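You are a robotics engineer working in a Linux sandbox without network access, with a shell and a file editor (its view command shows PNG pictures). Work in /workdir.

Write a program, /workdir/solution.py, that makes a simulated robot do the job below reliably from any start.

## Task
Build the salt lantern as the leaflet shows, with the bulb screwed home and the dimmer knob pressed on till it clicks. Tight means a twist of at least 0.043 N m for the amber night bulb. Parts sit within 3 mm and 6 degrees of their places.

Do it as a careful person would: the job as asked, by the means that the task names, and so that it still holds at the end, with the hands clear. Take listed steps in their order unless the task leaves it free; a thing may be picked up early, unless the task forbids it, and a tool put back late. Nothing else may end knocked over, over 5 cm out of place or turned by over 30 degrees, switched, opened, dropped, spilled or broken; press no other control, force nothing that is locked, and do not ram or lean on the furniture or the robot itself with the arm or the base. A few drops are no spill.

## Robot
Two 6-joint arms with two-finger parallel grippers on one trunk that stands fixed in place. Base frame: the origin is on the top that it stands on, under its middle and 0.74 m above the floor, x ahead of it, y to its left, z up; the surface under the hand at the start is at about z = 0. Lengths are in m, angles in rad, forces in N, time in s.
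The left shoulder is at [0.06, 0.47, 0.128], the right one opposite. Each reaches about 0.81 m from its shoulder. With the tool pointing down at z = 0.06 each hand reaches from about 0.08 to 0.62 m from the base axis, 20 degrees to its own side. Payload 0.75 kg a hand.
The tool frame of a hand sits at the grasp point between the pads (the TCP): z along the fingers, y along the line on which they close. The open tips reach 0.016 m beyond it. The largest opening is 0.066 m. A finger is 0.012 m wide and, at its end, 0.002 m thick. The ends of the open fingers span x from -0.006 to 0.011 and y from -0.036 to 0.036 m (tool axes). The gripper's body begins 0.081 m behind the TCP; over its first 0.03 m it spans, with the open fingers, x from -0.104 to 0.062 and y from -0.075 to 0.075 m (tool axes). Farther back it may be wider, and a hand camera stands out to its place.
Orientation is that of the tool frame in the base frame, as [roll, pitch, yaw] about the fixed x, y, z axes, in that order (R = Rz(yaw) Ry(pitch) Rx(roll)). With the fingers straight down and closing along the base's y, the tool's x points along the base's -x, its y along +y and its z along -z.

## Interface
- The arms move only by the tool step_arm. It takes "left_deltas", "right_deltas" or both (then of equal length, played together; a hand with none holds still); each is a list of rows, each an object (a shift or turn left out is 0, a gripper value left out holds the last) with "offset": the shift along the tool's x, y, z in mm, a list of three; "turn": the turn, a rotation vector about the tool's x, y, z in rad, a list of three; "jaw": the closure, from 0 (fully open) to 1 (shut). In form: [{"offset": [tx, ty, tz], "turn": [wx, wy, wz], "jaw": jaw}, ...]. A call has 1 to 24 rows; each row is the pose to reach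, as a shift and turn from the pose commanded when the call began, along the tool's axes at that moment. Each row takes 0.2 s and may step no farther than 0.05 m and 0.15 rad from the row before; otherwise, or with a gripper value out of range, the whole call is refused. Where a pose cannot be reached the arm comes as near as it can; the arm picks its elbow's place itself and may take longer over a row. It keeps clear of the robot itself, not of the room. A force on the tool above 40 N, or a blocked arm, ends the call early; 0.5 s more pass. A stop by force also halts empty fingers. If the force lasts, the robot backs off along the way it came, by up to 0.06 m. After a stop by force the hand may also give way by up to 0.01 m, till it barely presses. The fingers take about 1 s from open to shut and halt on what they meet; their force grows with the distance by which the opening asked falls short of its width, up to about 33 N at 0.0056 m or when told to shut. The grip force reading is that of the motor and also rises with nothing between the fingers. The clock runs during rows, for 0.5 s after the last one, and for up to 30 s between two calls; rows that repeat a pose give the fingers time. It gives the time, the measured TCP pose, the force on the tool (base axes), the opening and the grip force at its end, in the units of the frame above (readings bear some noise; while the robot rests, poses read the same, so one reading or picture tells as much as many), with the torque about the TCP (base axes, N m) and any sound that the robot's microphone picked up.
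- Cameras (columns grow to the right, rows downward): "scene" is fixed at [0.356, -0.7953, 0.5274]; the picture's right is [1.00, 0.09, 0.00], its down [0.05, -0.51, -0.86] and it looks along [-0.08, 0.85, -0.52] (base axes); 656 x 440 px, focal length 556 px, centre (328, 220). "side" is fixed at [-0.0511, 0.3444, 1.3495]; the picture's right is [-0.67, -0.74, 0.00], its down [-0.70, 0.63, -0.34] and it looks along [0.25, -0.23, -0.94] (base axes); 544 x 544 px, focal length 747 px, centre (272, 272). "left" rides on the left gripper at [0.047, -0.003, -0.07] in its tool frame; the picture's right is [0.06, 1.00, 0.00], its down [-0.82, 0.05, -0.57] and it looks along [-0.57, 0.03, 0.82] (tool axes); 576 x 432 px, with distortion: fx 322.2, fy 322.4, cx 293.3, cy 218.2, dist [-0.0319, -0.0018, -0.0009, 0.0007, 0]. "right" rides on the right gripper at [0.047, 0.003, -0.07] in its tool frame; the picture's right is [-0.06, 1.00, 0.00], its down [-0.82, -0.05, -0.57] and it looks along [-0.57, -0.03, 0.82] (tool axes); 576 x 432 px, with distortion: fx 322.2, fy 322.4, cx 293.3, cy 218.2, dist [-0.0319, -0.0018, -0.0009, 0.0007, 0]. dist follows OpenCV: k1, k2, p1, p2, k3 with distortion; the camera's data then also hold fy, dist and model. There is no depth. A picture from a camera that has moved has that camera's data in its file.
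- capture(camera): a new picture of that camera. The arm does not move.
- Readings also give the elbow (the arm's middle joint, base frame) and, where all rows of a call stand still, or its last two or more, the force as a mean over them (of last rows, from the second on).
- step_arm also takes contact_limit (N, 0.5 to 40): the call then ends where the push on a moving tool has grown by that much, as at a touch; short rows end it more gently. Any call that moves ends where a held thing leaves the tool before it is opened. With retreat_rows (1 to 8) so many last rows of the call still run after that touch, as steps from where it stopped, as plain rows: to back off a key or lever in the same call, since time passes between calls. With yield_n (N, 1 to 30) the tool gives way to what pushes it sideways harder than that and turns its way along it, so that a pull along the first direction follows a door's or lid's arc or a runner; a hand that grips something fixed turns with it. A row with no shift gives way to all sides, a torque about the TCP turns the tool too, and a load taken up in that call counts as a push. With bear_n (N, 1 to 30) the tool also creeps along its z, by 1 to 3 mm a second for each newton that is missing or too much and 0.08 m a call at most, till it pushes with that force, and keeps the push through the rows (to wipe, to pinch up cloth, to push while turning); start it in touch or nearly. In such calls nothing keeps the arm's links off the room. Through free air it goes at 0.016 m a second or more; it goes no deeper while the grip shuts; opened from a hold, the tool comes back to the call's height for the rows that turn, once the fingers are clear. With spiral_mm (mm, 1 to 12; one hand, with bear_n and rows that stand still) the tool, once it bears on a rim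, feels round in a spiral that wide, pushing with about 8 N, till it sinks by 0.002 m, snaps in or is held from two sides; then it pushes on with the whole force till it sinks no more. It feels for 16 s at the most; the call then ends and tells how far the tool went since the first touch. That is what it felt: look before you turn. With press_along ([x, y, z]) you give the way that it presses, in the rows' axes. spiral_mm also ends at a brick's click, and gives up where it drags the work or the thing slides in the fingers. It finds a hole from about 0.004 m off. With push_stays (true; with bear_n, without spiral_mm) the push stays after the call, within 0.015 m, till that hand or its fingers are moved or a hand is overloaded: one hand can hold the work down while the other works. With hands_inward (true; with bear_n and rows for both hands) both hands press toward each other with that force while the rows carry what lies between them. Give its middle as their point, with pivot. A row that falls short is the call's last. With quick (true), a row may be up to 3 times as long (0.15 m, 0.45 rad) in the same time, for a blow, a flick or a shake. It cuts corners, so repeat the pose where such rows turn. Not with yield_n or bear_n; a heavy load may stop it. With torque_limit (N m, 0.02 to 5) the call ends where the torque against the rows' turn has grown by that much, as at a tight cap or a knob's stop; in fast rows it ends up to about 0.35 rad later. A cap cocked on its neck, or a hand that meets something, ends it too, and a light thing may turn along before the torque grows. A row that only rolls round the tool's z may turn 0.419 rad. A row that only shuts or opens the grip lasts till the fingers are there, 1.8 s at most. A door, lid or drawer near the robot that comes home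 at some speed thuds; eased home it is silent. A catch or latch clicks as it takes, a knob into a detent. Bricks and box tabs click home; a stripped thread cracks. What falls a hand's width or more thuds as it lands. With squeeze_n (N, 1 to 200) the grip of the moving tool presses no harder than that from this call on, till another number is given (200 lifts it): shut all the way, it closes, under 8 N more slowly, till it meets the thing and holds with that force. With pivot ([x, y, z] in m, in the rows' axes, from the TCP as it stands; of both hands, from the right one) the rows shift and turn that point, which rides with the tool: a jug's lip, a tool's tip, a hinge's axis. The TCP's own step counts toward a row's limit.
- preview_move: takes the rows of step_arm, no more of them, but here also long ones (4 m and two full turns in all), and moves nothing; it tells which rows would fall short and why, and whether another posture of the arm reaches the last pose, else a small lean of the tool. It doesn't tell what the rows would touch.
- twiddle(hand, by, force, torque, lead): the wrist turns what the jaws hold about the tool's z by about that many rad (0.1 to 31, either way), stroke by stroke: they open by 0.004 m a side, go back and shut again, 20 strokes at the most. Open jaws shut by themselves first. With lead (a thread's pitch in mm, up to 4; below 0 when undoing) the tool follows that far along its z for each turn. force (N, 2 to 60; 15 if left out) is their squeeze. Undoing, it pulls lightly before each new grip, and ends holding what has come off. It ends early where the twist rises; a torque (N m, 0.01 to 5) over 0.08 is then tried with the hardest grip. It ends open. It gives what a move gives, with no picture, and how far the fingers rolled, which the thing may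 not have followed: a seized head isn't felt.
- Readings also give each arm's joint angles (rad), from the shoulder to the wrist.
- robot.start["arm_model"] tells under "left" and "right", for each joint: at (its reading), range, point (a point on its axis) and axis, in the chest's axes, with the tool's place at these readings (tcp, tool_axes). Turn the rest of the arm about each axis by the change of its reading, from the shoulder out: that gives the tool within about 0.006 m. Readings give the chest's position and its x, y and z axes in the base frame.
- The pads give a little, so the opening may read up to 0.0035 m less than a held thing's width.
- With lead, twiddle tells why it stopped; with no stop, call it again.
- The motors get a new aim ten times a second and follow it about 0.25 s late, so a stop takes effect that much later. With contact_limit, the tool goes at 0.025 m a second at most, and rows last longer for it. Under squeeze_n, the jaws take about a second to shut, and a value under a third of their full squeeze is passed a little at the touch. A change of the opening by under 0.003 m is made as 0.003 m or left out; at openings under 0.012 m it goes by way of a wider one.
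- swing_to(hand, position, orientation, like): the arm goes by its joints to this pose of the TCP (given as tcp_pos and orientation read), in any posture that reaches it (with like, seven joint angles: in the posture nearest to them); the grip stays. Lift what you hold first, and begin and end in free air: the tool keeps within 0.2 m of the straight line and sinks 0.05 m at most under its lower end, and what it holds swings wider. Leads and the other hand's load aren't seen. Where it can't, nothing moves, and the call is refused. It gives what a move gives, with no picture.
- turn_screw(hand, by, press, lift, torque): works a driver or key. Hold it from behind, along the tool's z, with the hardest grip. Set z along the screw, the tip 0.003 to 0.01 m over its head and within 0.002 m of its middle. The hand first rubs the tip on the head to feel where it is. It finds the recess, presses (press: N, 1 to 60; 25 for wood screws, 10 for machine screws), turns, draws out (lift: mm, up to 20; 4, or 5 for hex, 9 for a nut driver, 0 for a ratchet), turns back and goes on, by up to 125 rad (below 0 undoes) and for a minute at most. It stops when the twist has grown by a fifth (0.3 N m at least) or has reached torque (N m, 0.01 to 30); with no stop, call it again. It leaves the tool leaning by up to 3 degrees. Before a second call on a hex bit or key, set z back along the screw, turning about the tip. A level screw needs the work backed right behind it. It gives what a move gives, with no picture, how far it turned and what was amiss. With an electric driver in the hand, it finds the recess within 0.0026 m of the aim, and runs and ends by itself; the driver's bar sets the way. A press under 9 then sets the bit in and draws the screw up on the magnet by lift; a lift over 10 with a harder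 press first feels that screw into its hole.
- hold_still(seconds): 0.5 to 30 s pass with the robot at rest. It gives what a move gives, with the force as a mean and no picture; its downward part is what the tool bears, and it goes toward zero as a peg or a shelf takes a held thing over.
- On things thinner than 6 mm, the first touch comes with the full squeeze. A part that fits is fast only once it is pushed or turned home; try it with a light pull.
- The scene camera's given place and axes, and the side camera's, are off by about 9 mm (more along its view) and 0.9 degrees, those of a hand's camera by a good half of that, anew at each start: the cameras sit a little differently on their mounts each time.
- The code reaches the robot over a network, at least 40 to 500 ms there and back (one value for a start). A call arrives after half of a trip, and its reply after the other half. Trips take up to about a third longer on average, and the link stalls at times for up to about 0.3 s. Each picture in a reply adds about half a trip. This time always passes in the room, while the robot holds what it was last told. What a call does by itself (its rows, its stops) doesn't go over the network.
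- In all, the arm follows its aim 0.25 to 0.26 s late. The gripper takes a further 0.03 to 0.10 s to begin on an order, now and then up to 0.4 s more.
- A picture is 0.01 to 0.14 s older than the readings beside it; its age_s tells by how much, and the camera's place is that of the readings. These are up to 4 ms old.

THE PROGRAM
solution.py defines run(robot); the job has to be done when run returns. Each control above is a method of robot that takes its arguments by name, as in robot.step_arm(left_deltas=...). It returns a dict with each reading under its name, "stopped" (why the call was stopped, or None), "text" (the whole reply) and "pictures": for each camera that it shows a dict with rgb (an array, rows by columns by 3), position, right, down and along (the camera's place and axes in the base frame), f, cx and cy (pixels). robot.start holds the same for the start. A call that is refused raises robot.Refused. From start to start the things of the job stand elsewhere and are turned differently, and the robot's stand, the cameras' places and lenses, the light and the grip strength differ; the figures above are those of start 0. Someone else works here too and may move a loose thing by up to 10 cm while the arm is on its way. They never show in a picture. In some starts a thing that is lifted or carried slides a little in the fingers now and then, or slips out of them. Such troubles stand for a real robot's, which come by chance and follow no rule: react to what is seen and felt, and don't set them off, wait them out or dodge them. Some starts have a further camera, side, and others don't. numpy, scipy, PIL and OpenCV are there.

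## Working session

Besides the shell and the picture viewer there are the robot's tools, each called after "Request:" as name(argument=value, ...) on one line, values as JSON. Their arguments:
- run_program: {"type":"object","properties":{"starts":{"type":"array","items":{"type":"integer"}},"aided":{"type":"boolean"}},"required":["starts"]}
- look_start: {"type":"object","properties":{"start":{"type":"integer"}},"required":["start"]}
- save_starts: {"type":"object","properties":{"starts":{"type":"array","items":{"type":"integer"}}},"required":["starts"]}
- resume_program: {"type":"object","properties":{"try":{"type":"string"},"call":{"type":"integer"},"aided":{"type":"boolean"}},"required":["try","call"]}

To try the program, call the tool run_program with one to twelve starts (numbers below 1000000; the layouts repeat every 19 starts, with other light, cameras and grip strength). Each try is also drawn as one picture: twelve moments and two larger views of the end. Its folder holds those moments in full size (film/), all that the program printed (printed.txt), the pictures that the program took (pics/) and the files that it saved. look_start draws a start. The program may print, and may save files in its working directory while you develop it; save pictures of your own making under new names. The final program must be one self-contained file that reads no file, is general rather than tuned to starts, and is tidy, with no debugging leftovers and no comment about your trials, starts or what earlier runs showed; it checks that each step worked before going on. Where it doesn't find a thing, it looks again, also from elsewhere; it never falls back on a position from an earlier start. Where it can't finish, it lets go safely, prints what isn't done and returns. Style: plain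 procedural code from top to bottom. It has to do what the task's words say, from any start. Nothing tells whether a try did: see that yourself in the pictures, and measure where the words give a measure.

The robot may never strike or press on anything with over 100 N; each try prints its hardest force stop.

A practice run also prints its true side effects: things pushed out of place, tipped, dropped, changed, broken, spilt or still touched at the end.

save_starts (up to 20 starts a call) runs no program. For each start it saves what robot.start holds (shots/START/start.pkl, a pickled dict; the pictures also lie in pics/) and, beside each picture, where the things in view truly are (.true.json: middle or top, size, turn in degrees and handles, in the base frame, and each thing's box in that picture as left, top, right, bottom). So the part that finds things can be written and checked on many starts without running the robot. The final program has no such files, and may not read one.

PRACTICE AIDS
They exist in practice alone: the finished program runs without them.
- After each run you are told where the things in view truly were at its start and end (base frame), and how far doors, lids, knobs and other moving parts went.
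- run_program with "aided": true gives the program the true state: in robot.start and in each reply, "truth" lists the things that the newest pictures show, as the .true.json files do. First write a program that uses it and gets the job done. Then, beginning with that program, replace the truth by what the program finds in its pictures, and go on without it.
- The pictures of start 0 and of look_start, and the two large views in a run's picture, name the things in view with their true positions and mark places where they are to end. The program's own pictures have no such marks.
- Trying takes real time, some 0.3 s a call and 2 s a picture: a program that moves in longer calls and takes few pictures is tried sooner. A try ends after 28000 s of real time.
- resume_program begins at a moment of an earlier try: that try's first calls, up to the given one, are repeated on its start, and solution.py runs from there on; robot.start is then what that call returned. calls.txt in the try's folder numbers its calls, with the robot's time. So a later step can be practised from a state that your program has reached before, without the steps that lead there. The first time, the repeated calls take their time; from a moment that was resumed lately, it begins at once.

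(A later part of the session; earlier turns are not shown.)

```bash
cd /workdir && cat src/e_move.py src/g_find.py
```

```text
# ---------------------------------------------------------------- moving
# Friction makes each joint rest short of its aim. An arm keeps its 'aim' (what the motors were told) and the 'lags'
# that it has met lately: reading less aim, in one row after going back and in one after going forth.

USUAL_LAGS = np.array([[3.5, 24.0, 14.0, 2.0, 3.0, 2.5], [-3.5, 4.0, -1.0, -2.0, -3.0, -2.5]]) * 1e-3
STIFFNESS = np.array([100.0, 330.0, 250.0, 40.0, 80.0, 40.0])


def read_tool(reply, hand):
    return pose(reply[hand + '_tcp_pos'], Rotation.from_euler('xyz', reply[hand + '_orientation']).as_matrix())


def listen(job, reply):
    job['clicked'] |= 'snap' in reply['text']
    return reply


def take_in(job, reply):
    job['reply'] = reply
    listen(job, reply)
    for hand in HANDS:
        job[hand]['q'] = joints_of(hand, read_tool(reply, hand))
        job[hand]['gap'] = reply[hand + '_finger_gap']
    place_arms(job)
    return reply


def lose_aim(job, hand):
    """After a call that ended by itself, the motors' aim is only roughly known."""
    job[hand].update(aim=job[hand]['q'], lags=USUAL_LAGS.copy(), lost=True)


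def renew_aim(job, hand):
    """Makes the motors' aim known again, in free air."""
    arm = job[hand]
    tool = links_of(hand, arm['q'])[2]
    lose_aim(job, hand)
    take_in(job, job['robot'].swing_to(hand=hand, position=tool[:3, 3].tolist(), like=job['reply'][hand + '_joint angles'],
                                       orientation=Rotation.from_matrix(tool[:3, :3]).as_euler('xyz').tolist()))
    arm['lost'] = False


def load_of(job, hand):
    return next((name for name, f in job['scene'].items() if f['parent'] == hand and f['form'] is not None), None)


def check_load(job, hand):
    name = load_of(job, hand)
    if name and job[hand]['gap'] < job['scene'][name]['width'] - 0.007:
        job['last seen'][name] = world_of(job['scene'], name)
        del job['scene'][name]
        raise Setback(f'the {kind_of(name)} slipped out of the fingers')


def send(job, hand, aims, jaw=None, **options):
    """Plays joint aims as rows. Tells whether all of them ran."""
    arm = job[hand]
    for first in range(0, len(aims), 24):
        part = np.array(aims[first:first + 24])
        steps = inv(links_of(hand, arm['aim'])[2]) @ links_of(hand, part)[2]
        rows = [{'offset': (s[:3, 3] / MM).tolist(), 'turn': rotvec(s[:3, :3]).tolist()} for s in steps]
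        if jaw is not None:
            rows[0]['jaw'] = float(jaw)
        reply = take_in(job, job['robot'].step_arm(**{hand + '_deltas': rows}, **options))
        arm['aim'] = part[-1]
        if reply['stopped']:
            lose_aim(job, hand)
        for each in HANDS:
            check_load(job, each)
        if reply['stopped']:
            return False
    return True


def in_steps(hand, start, end, stride):
    """Joint angles from start to end, so close that the tool goes at most stride a step."""
    tools = links_of(hand, np.linspace(start, end, 9))[2]
    moves = np.linalg.norm(np.diff(tools[:, :3, 3], axis=0), axis=1).max()
    turns = np.linalg.norm(rotvec(np.swapaxes(tools[:-1, :3, :3], 1, 2) @ tools[1:, :3, :3]), axis=1).max()
    return np.linspace(start, end, int(8 * max(moves / stride, turns / min(0.115, 5 * stride))) + 2)[1:]


def glide(job, hand, goals, stride=0.03, rest=1, free=True, **options):
    """Goes through these readings, making up for the joints' friction. In free air it learns the lags at the end."""
    arm = job[hand]
    at, aims, way, lag = arm['q'], [arm['aim']], np.zeros(6), arm['q'] - arm['aim']
    for goal in goals:
        moves = np.abs(goal - at) > 0.8e-3
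        way = np.where(moves, np.sign(goal - at), way)
        lag = np.where(moves, np.where(way > 0, arm['lags'][1], arm['lags'][0]), lag)
        bend = np.clip((min(at[2], goal[2]) - 0.3) / 0.6, 0.35, 1)
        steps = in_steps(hand, at, goal, min(stride, 0.03 * bend)) - lag
        aims += list(in_steps(hand, aims[-1], steps[0], 0.045)) + list(steps[1:])
        at = goal
    last = aims.pop()
    if len(aims) > 1 and np.abs(aims[1] - aims[0]).max() > 0.02:
        aims[1:1] = [aims[0] + part * (aims[1] - aims[0]) for part in (0.15, 0.5)]
    if np.abs(last - aims[-1]).max() > 0.02:
        aims += [last + part * (aims[-1] - last) for part in (0.4, 0.12)]
    done = send(job, hand, aims[1:] + [last] * (1 + rest), **options)
    if done and free:
        if np.abs(arm['q'] - arm['aim']).max() > 0.08:
            lose_aim(job, hand)
            return False
        arm['lags'] += 0.55 * (arm['q'] - arm['aim'] - arm['lags']) * np.array([way < 0, way > 0])
    return done


def slide(job, hand, target, stride=0.01, **options):
    """Takes the tool straight to a true pose."""
    start = true_tool(job, hand)
    count = int(np.linalg.norm(target[:3, 3] - start[:3, 3]) / 0.02) + 1
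    goals = joints_to(job, hand, np.array([blend(start, target, (k + 1) / count) for k in range(count)]))
    return glide(job, hand, goals, stride, **options)


def slopes_of(measure, q):
    return np.column_stack([(measure(q + 1e-5 * step) - measure(q)) / 1e-5 for step in np.eye(6)])


def steer(job, hand, target, tip, within=0.3 * MM, tries=5):
    """Swings the hand about its wrist, whose joints move finest, till the tip (a point in the tool's axes) is over
    where the target would put it, and the heading is the target's."""
    def error(q):
        tool = true_tool(job, hand, q)
        return np.r_[(apply(tool, tip) - apply(target, tip))[:2], 0.05 * rotvec(tool[:3, :3] @ target[:3, :3].T)[2]]

    for _ in range(tries):
        q = job[hand]['q']
        if np.linalg.norm(error(q)) < within:
            break
        slopes = slopes_of(error, q) * (0, 0, 0, 1, 1, 1)
        step = slopes.T @ np.linalg.solve(slopes @ slopes.T + 1e-4 * np.eye(3), error(q))
        glide(job, hand, [q - np.clip(step, -0.03, 0.03)])


def bear_down(job, hand, force, tip, rows=5):
    """Adds this much push, straight down at the tip, to what the arm exerts. It keeps the arm from pushing aside."""
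    arm = job[hand]
    give = -force * slopes_of(lambda q: apply(true_tool(job, hand, q), tip), arm['q'])[2] / STIFFNESS
    return send(job, hand, [arm['aim'] + give * min(1, (k + 1) / rows) for k in range(rows + 2)])


def set_jaw(job, hand, gap, **options):
    send(job, hand, [job[hand]['aim']] * 2, jaw=np.clip(1 - gap / WIDEST, 0, 1), **options)


# ---------------------------------------------------------------- keeping clear

def room_shape():
    return shape(solids=[block(0.3, 0, 3, 3, -1, 0), rod(0, 0, 0.05, 0, 0.05), block(-0.06, 0, 0.17, 0.09, 0, 0.6),
                         block(0.04, -0.47, 0.24, 0.21, 0, 0.025), block(0.04, 0.47, 0.24, 0.21, 0, 0.025),
                         block(0.3, 1.13, 3, 1, 0, 2), block(1.2, 0, 1, 3, 0, 2)])


def obstacles(job, hand, without=()):
    """The solids of everything but this arm, what it holds and the things named."""
    scene, rows = job['scene'], []
    for name, f in scene.items():
        if f['form'] is not None and name not in without and kind_of(chain(scene, name)[-1]) != hand:
            T = world_of(scene, name)
            wider = 0.012 if kind_of(name) in HANDS else f.get('margin', 0.0)
            rows += [np.r_[apply(T, s[:3]), T[:3, :3].ravel(), s[3:6] + wider, s[6]] for s in f['form']['solids']]
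    return np.array(rows)


def depth_to(solids, points):
    """The distance from each point to the nearest solid."""
    axes = solids[:, 3:12].reshape(-1, 3, 3)
    local = np.abs((points @ axes.transpose(1, 0, 2).reshape(3, -1)).reshape(len(points), -1, 3)
                   - np.einsum('mi,mij->mj', solids[:, :3], axes))
    out = local - solids[:, 12:15]
    is_round = solids[:, 15] > 0
    out[:, is_round, 0] = np.hypot(local[:, is_round, 0], local[:, is_round, 1]) - solids[is_round, 12]
    out[:, is_round, 1] = -1
    return (np.sqrt((np.maximum(out, 0) ** 2).sum(2)) + np.minimum(out.max(2), 0)).min(1)


def part_balls(kind, at):
    solids = SHAPES[kind]['solids']
    low, high = (solids[:, :3] - solids[:, 3:6]).min(0), (solids[:, :3] + solids[:, 3:6]).max(0)
    points = np.column_stack(grid_of(*[np.linspace(a, b, int((b - a) / 0.03) + 2) for a, b in zip(low, high)]))
    return np.c_[apply(at, points), np.full(len(points), 0.004)]


def load_balls(job, hand):
    """Balls that cover what the hand holds, in the tool's axes."""
    name = load_of(job, hand)
    return part_balls(kind_of(name), job['scene'][name]['at']) if name else np.zeros((0, 4))


def clearances(job, hand, q, solids, balls):
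    """For each row of joint angles, how near the arm with these balls on its tool comes to the solids."""
    elbow, wrist, tool = true_links(job['fix'], hand, np.atleast_2d(q))
    crook = SHOULDER[hand] + spun(np.atleast_2d(q)[:, 0], 2) @ spun(np.atleast_2d(q)[:, 1], 1) @ (UPPER_ARM * UP)
    limbs = np.stack([wrist + part * (elbow - wrist) for part in np.linspace(0.15, 1, 6)] + [crook], 1)
    points = np.concatenate([apply(tool, balls[:, :3]), limbs], 1)
    radii = np.r_[balls[:, 3], np.full(7, 0.045)]
    return (depth_to(solids, points.reshape(-1, 3)).reshape(len(points), -1) - radii).min(1)


def find_route(job, hand, goal):
    """Joint angles to go through that keep clear of everything, or None."""
    start = job[hand]['q']
    solids = obstacles(job, hand)
    balls = np.vstack([hand_balls(job[hand]['gap']), load_balls(job, hand)])
    at_start, at_goal = clearances(job, hand, np.array([start, goal]), solids, balls)

    def is_free(a, b):
        steps = in_steps(hand, a, b, 0.015)
        tcp = links_of(hand, np.vstack([steps, start, goal]))[2][:, :3, 3]
        need = np.minimum(at_start + 0.25 * np.linalg.norm(tcp[:-2] - tcp[-2], axis=1),
                          at_goal + 0.25 * np.linalg.norm(tcp[:-2] - tcp[-1], axis=1))
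        need = np.minimum(need - 0.002, 0.025)
        return all((clearances(job, hand, steps[k::4], solids, balls) > need[k::4]).all()
                   for k in range(min(4, len(steps))))

    def raised(q):
        tool = true_tool(job, hand, q)
        inward = unit((SHOULDER[hand] - tool[:3, 3]) * (1, 1, 0))
        ups = [joints_to(job, hand, pose(rise * (UP + part * inward)) @ tool)
               for rise in (0.03, 0.07, 0.12, 0.18) for part in (0, 0.5, 1.2)]
        return [q] + [up for up in ups if np.isfinite(strain_of(up)) and is_free(q, up)]

    if is_free(start, goal):
        return [goal]
    pairs = [(a, b) for a in raised(start) for b in raised(goal)]
    pairs.sort(key=lambda p: np.abs(p[0] - start).sum() + np.abs(p[1] - goal).sum())
    for a, b in pairs[1:60]:
        if is_free(a, b):
            return [a, b, goal]
    for _ in range(200):
        a, b = pairs[job['dice'].integers(len(pairs))]
        via = (a + b) / 2 + job['dice'].normal((0, -0.3, 0, 0, 0, 0), 0.35)
        if np.isfinite(strain_of(via)) and is_free(a, via) and is_free(via, b):
            return [a, via, b, goal]
    return None


def travel(job, hand, goal, **options):
    """Goes round everything to these readings. Tells whether it got there."""
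    for _ in range(2):
        if job[hand]['lost']:
            renew_aim(job, hand)
        route = find_route(job, hand, goal)
        if route is None:
            return False
        job[hand]['lags'] = (job[hand]['lags'] + USUAL_LAGS) / 2
        if glide(job, hand, route, rest=2, **options):
            return True
    return False
# ---------------------------------------------------------------- finding the loose parts

LOOSE = ('dome', 'reflector', 'bulb', 'knob')
LYING = shift(-0.030, 0, 0.013) @ turn(y=np.pi / 2)
RESTS = {'knob': [shift(), shift(z=0.016) @ turn(x=np.pi), shift(-0.008, 0, 0.0129) @ turn(y=np.pi / 2)],
         'reflector': [shift(), shift(z=0.012) @ turn(x=np.pi)], 'bulb': [LYING], 'dome': [shift()],
         'post': [shift()] + [shift(-0.060, 0, 0.013) @ turn(y=np.pi / 2) @ turn(z=k * np.pi / 2) for k in range(4)],
         'tile': [shift(), shift(-0.050, 0, 0.006) @ turn(y=np.pi / 2)], 'roof': [shift(), shift(z=ROOF_HIGH) @ turn(x=np.pi)]}
TABLE = (-0.02, 0.66, -0.58, 0.45)


def loose_marks(name):
    """The outline of a part from above, over the place where it rests."""
    if name == 'bulb':
        side = [(z - 0.030, r) for r, z in BULB_GLASS]
        return pit(side + [(x, -y) for x, y in reversed(side)], 0.013, 3 * MM)
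    rings = {'dome': [(0.018, 0.027, 40)], 'knob': [(0.016, 0.0125, 24)],
             'reflector': [(0.012, 0.026, 40), (0.012, 0.022, 20), (0.004, 0.011, 20)]}[name]
    return np.vstack([circle(0, 0, *ring) for ring in rings])


def hue_share(view, camera, name, at):
    """The share of a part's patch in the picture that has its colour (salmon for the dome, else yellow) or glares."""
    pixels = project(view, apply(inv(camera) @ at, SHAPES[name]['turned'][0][0]))
    patch = np.zeros_like(view['blind'])
    cv2.fillConvexPoly(patch, cv2.convexHull(np.int32(np.rint(np.clip(pixels, -999, 999)))), 1)
    red, green, blue = np.log(view['image'][(cv2.erode(patch, None) > 0) & (view['blind'] == 0)] + 6).T
    if not len(red):
        return 0.0
    salmon = (red - green > 0.28) & (green - blue < 1.6 * (red - green))
    return np.mean(salmon if name == 'dome' else (green - blue > 0.42) & ~salmon | (green > np.log(235)))


def level_at(job, point):
    """The height of what lies under a point, and how far the point is inside the mat's edge."""
    scene = job['scene']
    if 'plinth' in scene:
        x, y, _ = apply(inv(world_of(scene, 'plinth')), point)
        if abs(x) < 0.082 and abs(y + 0.018) < 0.1:
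            return MAT_TOP + PLINTH_HIGH, 1.0
    x, y, _ = apply(inv(scene['board']['at']), point)
    inside = min(0.140 - abs(x), 0.420 - abs(y))
    return MAT_TOP * (inside > 0), inside


def resting(job, name, at):
    """A pose found for a part, set down on what lies under it, and the doubt about that."""
    middle = apply(at, (0, 0, 0.030 if name == 'bulb' else 0))
    level, inside = level_at(job, middle)
    astride = -0.030 < inside < 0.008
    if name == 'bulb':
        return (flat(*middle[:2], level, np.arctan2(at[1, 2], at[0, 2])) @ LYING,
                np.array([(3 if astride else 0.7) * MM, 5 * MM, 5 * MM, 15 * DEG, (8 if astride else 2) * DEG, 0]))
    if astride:
        return shift(*middle[:2], 0.004), doubt_of(5, 2, 7, 0)
    return shift(*middle[:2], level), doubt_of(5, 0.5, 1, 0)


def is_taken(job, name, point):
    """Whether another known thing fills this place."""
    scene = job['scene']
    solids = obstacles(job, None, [n for n in scene if n in (name, 'room', 'leaflet') or scene[n].get('missing')])
    return depth_to(solids, point[None])[0] < 0.003


def spot_part(job, hand, view, name, area=TABLE):
    """Looks for a loose part in a picture; gives its fitted frame or None."""
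    eye = hand + ' eye'
    camera, board = world_of(job['scene'], eye), job['scene']['board']['at']
    yaws = np.arange(0, 360, 7.5) * DEG if name == 'bulb' else [0.0]
    found = []
    for place in search(view, camera, loose_marks(name), 0.004, yaws, area, 10, cell=1.5 * MM):
        at, doubt = resting(job, name, place @ LYING if name == 'bulb' else place)
        middle = apply(at, (0, 0, 0.036 if name == 'bulb' else 0.009))
        if hue_share(view, camera, name, at) > 0.3 and not is_taken(job, name, middle):
            f = try_poses(job, {eye: view}, name, [at], doubt, (6, 4, 3))[0]
            f['hue'] = hue_share(view, camera, name, board @ f['at'])
            if f['support'] > 0.68 and f['hue'] > 0.55 and f['count'] > {'knob': 30}.get(name, 45):
                found.append(f)
    return max(found, key=lambda f: f['support'] + 0.5 * f['hue'], default=None)


def note_part(job, name, f):
    put(job, name, f['at'], f['doubt'], least=np.minimum(f['doubt'], doubt_of(2, 1, 3, 0)))


def find_leaflet(job, hand, view):
    """The leaflet leans beyond the mat. Its lower edge and the feet of its sides tell where."""
    board = job['scene']['board']['at']
    poses = board @ flat(*grid_of(np.arange(0.145, 0.2, 0.004), np.arange(-0.15, 0.15, 0.004), [0.0], np.arange(-4, 5, 1) * DEG))
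    rows = SHAPES['leaflet']['edges'][::2]
    seen = inv(world_of(job['scene'], hand + ' eye')) @ poses
    pixels = project(view, apply(seen, rows[:, :3]))
    way = project(view, apply(seen, rows[:, :3] + MM * rows[:, 3:6])) - pixels
    scores = edge_score(view, pixels, way[..., ::-1] * (1, -1), 5)
    picks = best_few(scores, poses[:, :3, 3], 0.02, 4)
    best = try_poses(job, {hand + ' eye': view}, 'leaflet', poses[picks], doubt_of(5, 0, 0, 1.5))[0]
    return best if best['support'] > 0.5 and best['count'] > 40 else None


def patch(x0, x1, y0, y1, z=0.01):
    return np.column_stack(grid_of(np.linspace(x0, x1, 4), np.linspace(y0, y1, 4), [z]))


def is_known(job, name):
    return name in job['scene'] and not job['scene'][name]['missing']


def is_lost(job, name):
    return not is_known(job, name) and name not in job['built'].values() and name not in (load_of(job, hand) for hand in HANDS)


def look_over(job, hand, spots, avoid):
    """Looks down on the spots from a new place and enters the lost things that it finds, the larger ones first."""
    if not go_to_look(job, hand, spots, (0.36, 0.31, 0.41), np.array([78, 66, 55]) * DEG, avoid=avoid):
        return
    view = look(job, hand)[hand + ' eye']
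    avoid.append(world_of(job['scene'], hand + ' eye')[:3, 3])
    if is_lost(job, 'plinth'):
        find_plinth(job, hand, view)
    for name in LOOSE:
        found = is_lost(job, name) and spot_part(job, hand, view, name)
        if found:
            note_part(job, name, found)


def find_things(job, names, first=None):
    """Searches the table, beginning round the point first, till the named things are known."""
    board = job['scene']['board']['at']
    patches = [patch(-0.14, 0.12, -0.12, 0.12), patch(-0.24, 0.06, -0.43, -0.17), patch(-0.04, 0.24, -0.45, -0.2),
               patch(-0.29, -0.1, -0.2, 0.1), patch(0.05, 0.22, -0.28, -0.05), patch(-0.29, -0.08, 0.0, 0.3),
               patch(-0.1, 0.2, 0.05, 0.4)]
    patches = [apply(board, p) for p in patches]
    if first is not None:
        patches = [patch(-0.11, 0.11, -0.11, 0.11) + first * (1, 1, 0)] * 2 + patches
    avoid = []
    for spots in patches * 2:
        if all(is_known(job, name) for name in names):
            break
        hand = 'right' if spots[:, 1].mean() < 0.13 else 'left'
        park(job, OTHER[hand])
        look_over(job, hand, spots, avoid)
    return all(is_known(job, name) for name in names)


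def learn_arm(job, hand):
    """Looks at the plinth from several sides, first from afar, so as to learn how the arm's readings are off."""
    spots = apply(world_of(job['scene'], 'plinth'), patch(-0.08, 0.08, -0.1, 0.08, 0.0))
    toward = np.arctan2(*(spots.mean(0) - SHOULDER[hand])[1::-1])
    found = 0
    for distances, heights, bearings in (((0.36, 0.32), (70, 60, 50), (0, -20, 20)), ((0.30, 0.34), (50, 60), (40, 20, 60)),
                                         ((0.28, 0.32), (45, 55), (-40, -20, -60)), ((0.26, 0.3), (80, 70, 60), (0, 180, 90, -90)),
                                         ((0.38, 0.34), (55, 45), (20, -20, 0))):
        if found < 3 and go_to_look(job, hand, spots, distances, np.array(heights) * DEG, toward + np.array(bearings) * DEG):
            look(job, hand)
            found += job[hand]['located']
    return found >= 2


def survey(job):
    """Calibrates the cameras and finds the board, the leaflet, the plinth and the loose parts."""
    scene = job['scene']
    for hand in HANDS:
        renew_aim(job, hand)
        if not calibrate_camera(job, hand):
            park(job, hand)
            calibrate_camera(job, hand)
    park(job, 'left')
    avoid = []
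    for y in (-0.1, -0.05, -0.18, 0.0, -0.1):
        if find_board(job, 'right', job['right']['view']):
            break
        go_to_look(job, 'right', patch(0.22, 0.44, y - 0.1, y + 0.1), (0.38, 0.34), np.array([80, 70]) * DEG, avoid=avoid)
        take_view(job, 'right')
        place_arms(job)
        avoid.append(world_of(scene, 'right eye')[:3, 3])
    demand('board' in scene, 'the board is not to be found')
    put(job, 'leaflet', shift(0.160), 0.0)
    scene['leaflet'].update(use=0, margin=0.005, form=leaflet_shape(0.33))
    avoid = []
    for _ in range(2):
        go_to_look(job, 'right', on_board(job, *patch(-0.05, 0.24, -0.26, 0.05, 0.03)), (0.38, 0.34), np.array([70, 60]) * DEG,
                   np.arange(-1, 4) * 20 * DEG, avoid)
        view = look(job, 'right')['right eye']
        avoid.append(world_of(scene, 'right eye')[:3, 3])
        found = find_leaflet(job, 'right', view)
        if found:
            scene['leaflet'].update(at=found['at'], form=SHAPES['leaflet'])
            break
    demand(find_things(job, ('plinth',) + LOOSE), 'not all of the kit is to be found')
    for hand in ('left', 'right'):
        park(job, OTHER[hand])
        demand(learn_arm(job, hand), f'the {hand} camera does not find the kit')
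```

```bash
cd /workdir && cat src/i_handle.py
```

```text
# ---------------------------------------------------------------- taking

SQUEEZE = {'bulb': 15}


def find_close(job, views, name):
    """Finds a part that is a few millimetres from where it was thought to be."""
    f, kind = job['scene'][name], kind_of(name)
    at = world_of(job['scene'], name)
    aloft = f['least'][2] > 2 * MM
    steps = np.r_[0, np.arange(-10.5, 11, 1.5) if aloft else np.arange(-21, 22, 1.5)] * MM
    yaws = np.r_[0, np.arange(-40, 41, 5)] if kind == 'bulb' else np.r_[0, np.arange(-9, 10, 1.5)] * (kind not in LOOSE)
    x, y, z, yaw = grid_of(steps, steps, steps if aloft else [0.0], [0.0] if aloft or not yaws.any() else yaws * DEG)
    middle = apply(at, SHAPES[kind]['solids'][0, :3])
    poses = likely_poses(job, views, name, pose(middle) @ flat(x, y, z, yaw) @ pose(-middle) @ at, 5)
    best = try_poses(job, views, name, [at, *poses], np.maximum(f['doubt'], (f['least'] > 0) * doubt_of(2, 1, 1, 1)), (6, 3))[0]
    if best['support'] > 0.6 and best['count'] > 25:
        f.update(at=best['at'], guess=best['at'], missing=False, support=best['support'])


def eye_up(job, name, *hands):
    """Looks at a thing, and makes sure that it is where it was or close by."""
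    views = look(job, *hands)
    f = job['scene'][name]
    if f['support'] < 0.72 and f['count'] > (60 if name == 'plinth' else 11):
        find_close(job, views, name)
        demand(not f['missing'], f'the {kind_of(name)} is not where it was')


def depth_of(kind, hold):
    """How far the part reaches back between the fingers, from their tips."""
    solids = SHAPES[kind]['solids']
    rims = np.vstack([solids[:, :3] + solids[:, 3:6] * corner for corner in np.column_stack(grid_of(*[(-1, 1)] * 3))])
    return float(np.clip(0.016 - apply(inv(hold), rims)[:, 2].min(), 0.015, 0.06))


def draw_back(job, hand, gap, distance, upward=0.0):
    """Opens the fingers and draws the hand back along them."""
    set_jaw(job, hand, min(WIDEST, gap))
    tool = true_tool(job, hand)
    slide(job, hand, pose(distance * unit(upward * UP - tool[:3, 2])) @ tool, 0.006)


def pick_up(job, name, hand, hold):
    """Takes a part with this grip (in its own axes)."""
    scene, kind = job['scene'], kind_of(name)
    back = depth_of(kind, hold) + 0.012
    set_jaw(job, hand, OPENING[kind])
    demand(travel(job, hand, joints_to(job, hand, world_of(scene, name) @ hold @ shift(z=-back - 0.018))),
           f'there is no way to the {kind}')
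    eye_up(job, name, hand)
    for _ in range(2):
        slide(job, hand, world_of(scene, name) @ hold @ shift(z=-back), 0.004)
        eye_up(job, name, hand)
        target = world_of(scene, name) @ hold
        if np.linalg.norm(apply(inv(target), true_tool(job, hand)[:3, 3])[:2]) < 0.004:
            break
    scene[name]['missing'] = scene[name]['count'] > 30 and scene[name]['support'] < 0.62
    demand(not scene[name]['missing'], f'what lies there does not look like the {kind}')
    arrived = glide(job, hand, joints_to(job, hand, np.array([target @ shift(z=-d) for d in (back - 0.008, back / 2, 0)])),
                    0.004, free=False)
    off = apply(inv(true_tool(job, hand)) @ target, PAD) - PAD
    if arrived and np.linalg.norm(off) < 0.007:
        set_jaw(job, hand, 0.0, squeeze_n=SQUEEZE.get(kind, 200))
        send(job, hand, [job[hand]['aim']] * 3)
        if abs(job[hand]['gap'] + 0.0015 - WIDTH[kind]) < 0.004:
            put(job, name, pose(off * (1, 0, 1)) @ inv(hold), 0.0, hand)
            scene[name]['width'] = job[hand]['gap']
            return
    draw_back(job, hand, OPENING[kind], back)
    raise Setback(f'the fingers did not get hold of the {kind}')


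def lift(job, hand, rise, stride=0.006):
    return slide(job, hand, shift(z=rise) @ true_tool(job, hand), stride)


def held_at(job, name):
    f = job['scene'][name]
    return true_tool(job, f['parent']) @ f['carried']


def hand_over(job, name, seats, rise):
    """Passes a held part to the other hand, for a grip that suits one of the seats."""
    scene, kind = job['scene'], kind_of(name)
    held = scene[name]
    giver, taker = held['parent'], OTHER[held['parent']]
    _, tool, hold = plan_passing(job, name, giver, inv(held['at']), seats, rise)
    demand(tool is not None and park(job, taker) and travel(job, giver, joints_to(job, giver, tool)),
           f'the {kind} cannot be handed over')
    look(job, giver)
    put(job, name, inv(scene['board']['at']) @ held_at(job, name), doubt_of(2.5, 2.5, 1.5, 0 if kind in LOOSE else 1.5))
    try:
        pick_up(job, name, taker, hold)
    except Setback:
        scene[name] = held
        raise
    draw_back(job, giver, OPENING[kind], depth_of(kind, inv(held['at'])) + 0.035)
    look(job, taker)
    park(job, giver)


# ---------------------------------------------------------------- placing
# For each kind: the depths under the rim that its foot is brought to on its way in, and the depth that proves it in.

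ENTRY = {'knob': ((-2, 1, 4), 1.8), 'reflector': ((-2, 3, 8), 4), 'bulb': ((-2, 2, 6), 2.5), 'post': ((-1, 6, 10), 6.5),
         'tile': ((-2, 3, 8), 4), 'roof': ((-2, 3, 8), 4), 'dome': ((-2, 2, 5), 2.5)}
ASIDES = MM * np.array([(0, 0), (0, 0), (1, 0), (-1, 0), (0, 1), (0, -1)])


def joints_for(job, name, poses):
    """The readings at which the held part has these poses, in the plinth's axes."""
    f = job['scene'][name]
    return joints_to(job, f['parent'], world_of(job['scene'], 'plinth') @ np.array(poses) @ inv(f['carried']))


def carry(job, name, poses, stride=0.0015, **options):
    return glide(job, job['scene'][name]['parent'], joints_for(job, name, poses), stride, **options)


def off_seat(job, name, seat):
    """Where the held part is, in its seat's axes."""
    return six_of(inv(world_of(job['scene'], 'plinth') @ seat) @ held_at(job, name))


def rim_of(kind):
    """Points, in a part's axes, around where it first meets what takes it."""
    half = {'tile': (0.008, 0.046), 'roof': (0.074, 0.074), 'reflector': (0.027, 0.027), 'dome': (0.027, 0.027)}.get(kind, (0.015, 0.015))
    return np.array([(a * half[0], b * half[1], z) for a, b in CORNERS for z in (0.0, 0.008)])


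def watch(job, name, spots):
    """Brings the free hand's camera to see the spots from across the line of sight of the working hand's."""
    hand = job['scene'][name]['parent']
    sight = spots.mean(0) - world_of(job['scene'], hand + ' eye')[:3, 3]
    angles = np.array((30, 45, 60, 120, 135, 150) if kind_of(name) == 'tile' else (30, 50, 70, 90, 110, 130, 150))
    avoid = job['watched from'].setdefault(name, [])
    go_to_look(job, OTHER[hand], spots, (0.20, 0.24, 0.29), np.array([30, 38, 22, 48]) * DEG,
               np.arctan2(sight[1], sight[0]) + np.r_[angles, -angles] * DEG, avoid)
    avoid.append(world_of(job['scene'], OTHER[hand] + ' eye')[:3, 3])


def way_in(kind, toward, depths):
    """A part's poses, in its seat's axes, with its lowest point at these depths (mm) under the rim that takes it.
    It leans toward the shoulder and rights itself as it sinks, which keeps every joint moving one way. A post goes in
    corner first and is drawn into that corner of its hole."""
    depths, entry = np.array(depths, float), seats_of(kind)[1]
    if kind == 'post':
        corner = np.sign(toward) * (1, 1, 0)
        lean = np.interp(depths, (-24, -1, 6, 11, 14), (20, 14, 9.5, 3, 0)) * DEG
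        inside = np.interp(depths, (-1, 6, 10, 14), (4, -3, -2, 0.6)) * MM
        return np.array([pose((0.0136 - u) * corner + (entry - d * MM) * UP, rot(a * unit(np.cross(UP, corner))))
                         @ pose(-0.013 * corner) for d, a, u in zip(depths, lean, inside)])
    axis = spun(30 * DEG, 2) @ unit(np.cross(UP, toward))
    return np.array([pose((entry - d * MM) * UP, rot((ENTRY[kind][0][-1] - d) * 0.2 * DEG * axis)) for d in depths])


def depth_in(job, name, seat):
    """How far the held part is under the rim: a post with its lowest corner, a tile and the roof with their highest."""
    kind = kind_of(name)
    half = {'post': (0.013, 0.013), 'tile': (0, 0.043), 'roof': (POST_REACH, POST_REACH)}.get(kind, (0, 0))
    heights = apply(nudge(off_seat(job, name, seat)), np.c_[np.array(CORNERS) * half, np.zeros(4)])[:, 2]
    return seats_of(kind)[1] - (heights.min() if kind == 'post' else heights.max())


def choose_lean(job, name, seat):
    """The way, in the seat's axes, that the part is best leant on its way in."""
    hand, kind = job['scene'][name]['parent'], kind_of(name)
    toward = unit(apply(inv(world_of(job['scene'], 'plinth') @ seat), SHOULDER[hand]) * (1, 1, 0))
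    solids, balls = fixed_obstacles(job, hand, name), hand_balls(job[hand]['gap'])
    options = []
    for angle in (0, 45, -45, 90, -90, 135, -135, 180):
        q = joints_for(job, name, seat @ way_in(kind, spun(angle * DEG, 2) @ toward, (-20, -8, 3, ENTRY[kind][0][-1])))
        room = clearances(job, hand, q, solids, balls).min()
        options.append((min(strain_of(q).max(), 50) + abs(angle) / 60 + 4 * max(0, 1 - room / 0.009) ** 2, angle))
    return spun(min(options)[1] * DEG, 2) @ toward


def on_posts(job, kind, seat):
    """A tile's or the roof's seat, moved to where the tops of its posts really are."""
    if kind not in ('tile', 'roof'):
        return seat
    tops = np.array([[apply(at, POST_HIGH * UP)[:2] @ (1, 1j) for at in (seats_of('post', k)[0][0], job['scene'][name]['at'])]
                     for (other, k), name in job['built'].items() if other == 'post'])
    meant, real = tops[np.abs(tops[:, 0] - seat[:2, 3] @ (1, 1j)) < 0.08].T
    yaw = np.angle(((real - real.mean()) * (meant - meant.mean()).conj()).sum())
    return flat(real.mean().real, real.mean().imag, 0.0, yaw) @ shift(-meant.mean().real, -meant.mean().imag) @ seat


def enter(job, name, seat, toward, aside):
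    """Tries once to bring the held part's foot into its seat; tells whether it went in."""
    f, kind = job['scene'][name], kind_of(name)
    hand, (depths, enough) = f['parent'], ENTRY[kind]
    for _ in range(3):
        hover = on_posts(job, kind, seat) @ shift(*aside) @ way_in(kind, toward, (-20, -8))
        carry(job, name, hover[:1], 0.006)
        carry(job, name, hover[1:])
        eye_up(job, 'plinth', hand, OTHER[hand])
        demand(not f['missing'], f'the {kind} is not seen in the hand')
        goal = on_posts(job, kind, seat) @ shift(*aside)
        off = off_seat(job, name, goal @ way_in(kind, toward, [-8])[0])
        if np.linalg.norm(off[:2]) < (0.004 if kind == 'post' else 0.002) and abs(off[2]) < 0.005 and np.linalg.norm(off[3:]) < 2.5 * DEG:
            break
    demand(np.linalg.norm(off[:3]) < 0.008, f'the {kind} cannot be brought over its place')
    carry(job, name, goal @ way_in(kind, toward, depths), free=False, rest=2)
    look(job, hand, OTHER[hand])
    return not f['missing'] and depth_in(job, name, seat) > enough * MM


def lower(job, name, seat):
    """Lowers the entered part, upright, on to its seat; tells whether it got there."""
    start = off_seat(job, name, seat)[2]
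    if start > 0.016:
        heights = np.linspace(start, 0.008, int(start / 0.02) + 2)[1:]
        if not carry(job, name, [seat @ shift(z=z) for z in heights], 0.003, free=False, contact_limit=16):
            return False
    return carry(job, name, [seat @ shift(z=-0.001)], 0.002, free=False, rest=2)


def draw_out(job, name, seat):
    """Lifts the held part clear of the rim."""
    hand = job['scene'][name]['parent']
    lift(job, hand, max(0, seats_of(kind_of(name))[1] - off_seat(job, name, seat)[2]) + 0.012, 0.003)
    if job[hand]['lost']:
        lift(job, hand, 0.02)
        renew_aim(job, hand)


def insert(job, name, seat):
    """Brings the held part into its seat, and keeps hold of it."""
    scene, kind = job['scene'], kind_of(name)
    hand, entry = scene[name]['parent'], seats_of(kind)[1]
    toward = choose_lean(job, name, seat)
    park(job, OTHER[hand])
    demand(travel(job, hand, joints_for(job, name, seat @ way_in(kind, toward, [-22]))[0]), f'there is no way to carry the {kind}')
    watch(job, name, apply(world_of(scene, 'plinth') @ seat @ shift(z=entry + MM), rim_of(kind)))
    for aside in ASIDES:
        if enter(job, name, seat, toward, aside):
            if kind == 'bulb':
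                carry(job, name, [seat @ shift(z=entry - 0.008)], free=False)
                return
            if lower(job, name, on_posts(job, kind, seat)) or (kind == 'knob' and job['clicked']):
                look(job, hand, OTHER[hand])
                if off_seat(job, name, seat)[2] < (0.005 if kind != 'tile' else 0.008):
                    return
        draw_out(job, name, seat)
        demand(plan_seat(job, name, world_of(scene, 'plinth') @ seat[None], entry + 0.012)[1] is not None,
               f'the {kind} has swung in the fingers')
    raise Setback(f'the {kind} does not go in')


def let_go(job, name, at, parent='plinth'):
    """Leaves the held part at this pose."""
    f, kind = job['scene'][name], kind_of(name)
    put(job, name, at, doubt_of(1, 2, 1, 0 if kind in LOOSE else 1), parent, doubt_of(0.4, 0.4, 0.3, 0.3))
    draw_back(job, f['parent'], WIDTH[kind] + 0.014, depth_of(kind, inv(f['at'])) + 0.015, 1.0)


def unbuild(job, name):
    """Takes a part for loose again, where it is."""
    scene = job['scene']
    job['built'] = {seat: other for seat, other in job['built'].items() if other != name}
    job['clicked'] &= name != 'knob'
    missing = scene[name]['missing']
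    put(job, name, inv(scene['board']['at']) @ world_of(scene, name), doubt_of(2, 2, 2, 0 if name in LOOSE else 2),
        least=doubt_of(2, 1, 2, 0 if name in LOOSE else 2))
    scene[name]['missing'] = missing


def free_places(job, hand, reach):
    """Level places on the mat and the table with this much room round them."""
    solids = obstacles(job, hand)
    places = []
    for point in on_board(job, *np.column_stack(grid_of(np.arange(-0.26, 0.12, 0.025), np.arange(-0.38, 0.39, 0.025), [0.0]))):
        level, inside = level_at(job, point)
        if reach < abs(inside) < 0.5 and depth_to(solids[solids[:, 2] + solids[:, 14] > 0.01], point[None] + 0.015 * UP)[0] > reach + 0.035:
            places.append(point + level * UP)
    return np.reshape(places, (-1, 3))


def set_aside(job, name):
    """Puts the held part down on a free place, if possible the right way up."""
    scene, kind = job['scene'], kind_of(name)
    hand = scene[name]['parent']
    places = free_places(job, hand, {'post': 0.03, 'tile': 0.05, 'roof': 0.09}.get(kind, 0.025))
    rests = np.array([spin @ rest @ roll for rest in RESTS[kind] for spin in ROUND[::2]
                      for roll in (spins_of(kind)[::3] if abs(rest[2, 2]) < 0.5 else ROUND[:1])])
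    poses = (pose(places)[:, None] @ rests).reshape(-1, 4, 4)
    tools = shift(z=0.003) @ poses @ inv(scene[name]['at'])
    costs = (reach_cost(job, hand, tools, 0.03) + 6 * np.abs(poses[:, 2, 2] - RESTS[kind][0][2, 2])
             + 20 * np.linalg.norm(poses[:, :2, 3] - (0.27, 0.25 * np.sign(SHOULDER[hand][1])), axis=1) + 3 * (1 + tools[:, 2, 2]))
    costs[np.argsort(costs)[600:]] = np.inf
    _, i = cheapest_clear(job, hand, tools, costs, 0.03, fixed_obstacles(job, hand, name), hand_balls(OPENING[kind]))
    demand(i is not None and park(job, OTHER[hand]) and travel(job, hand, joints_to(job, hand, shift(z=0.03) @ tools[i])),
           f'there is no place to put the {kind} down')
    look(job, hand)
    down = inv(world_of(scene, 'plinth')) @ np.array([shift(z=z) @ poses[i] for z in (0.008, -0.001)])
    carry(job, name, down, 0.003, free=False, rest=2)
    let_go(job, name, inv(scene['board']['at']) @ poses[i], 'board')
    unbuild(job, name)
```

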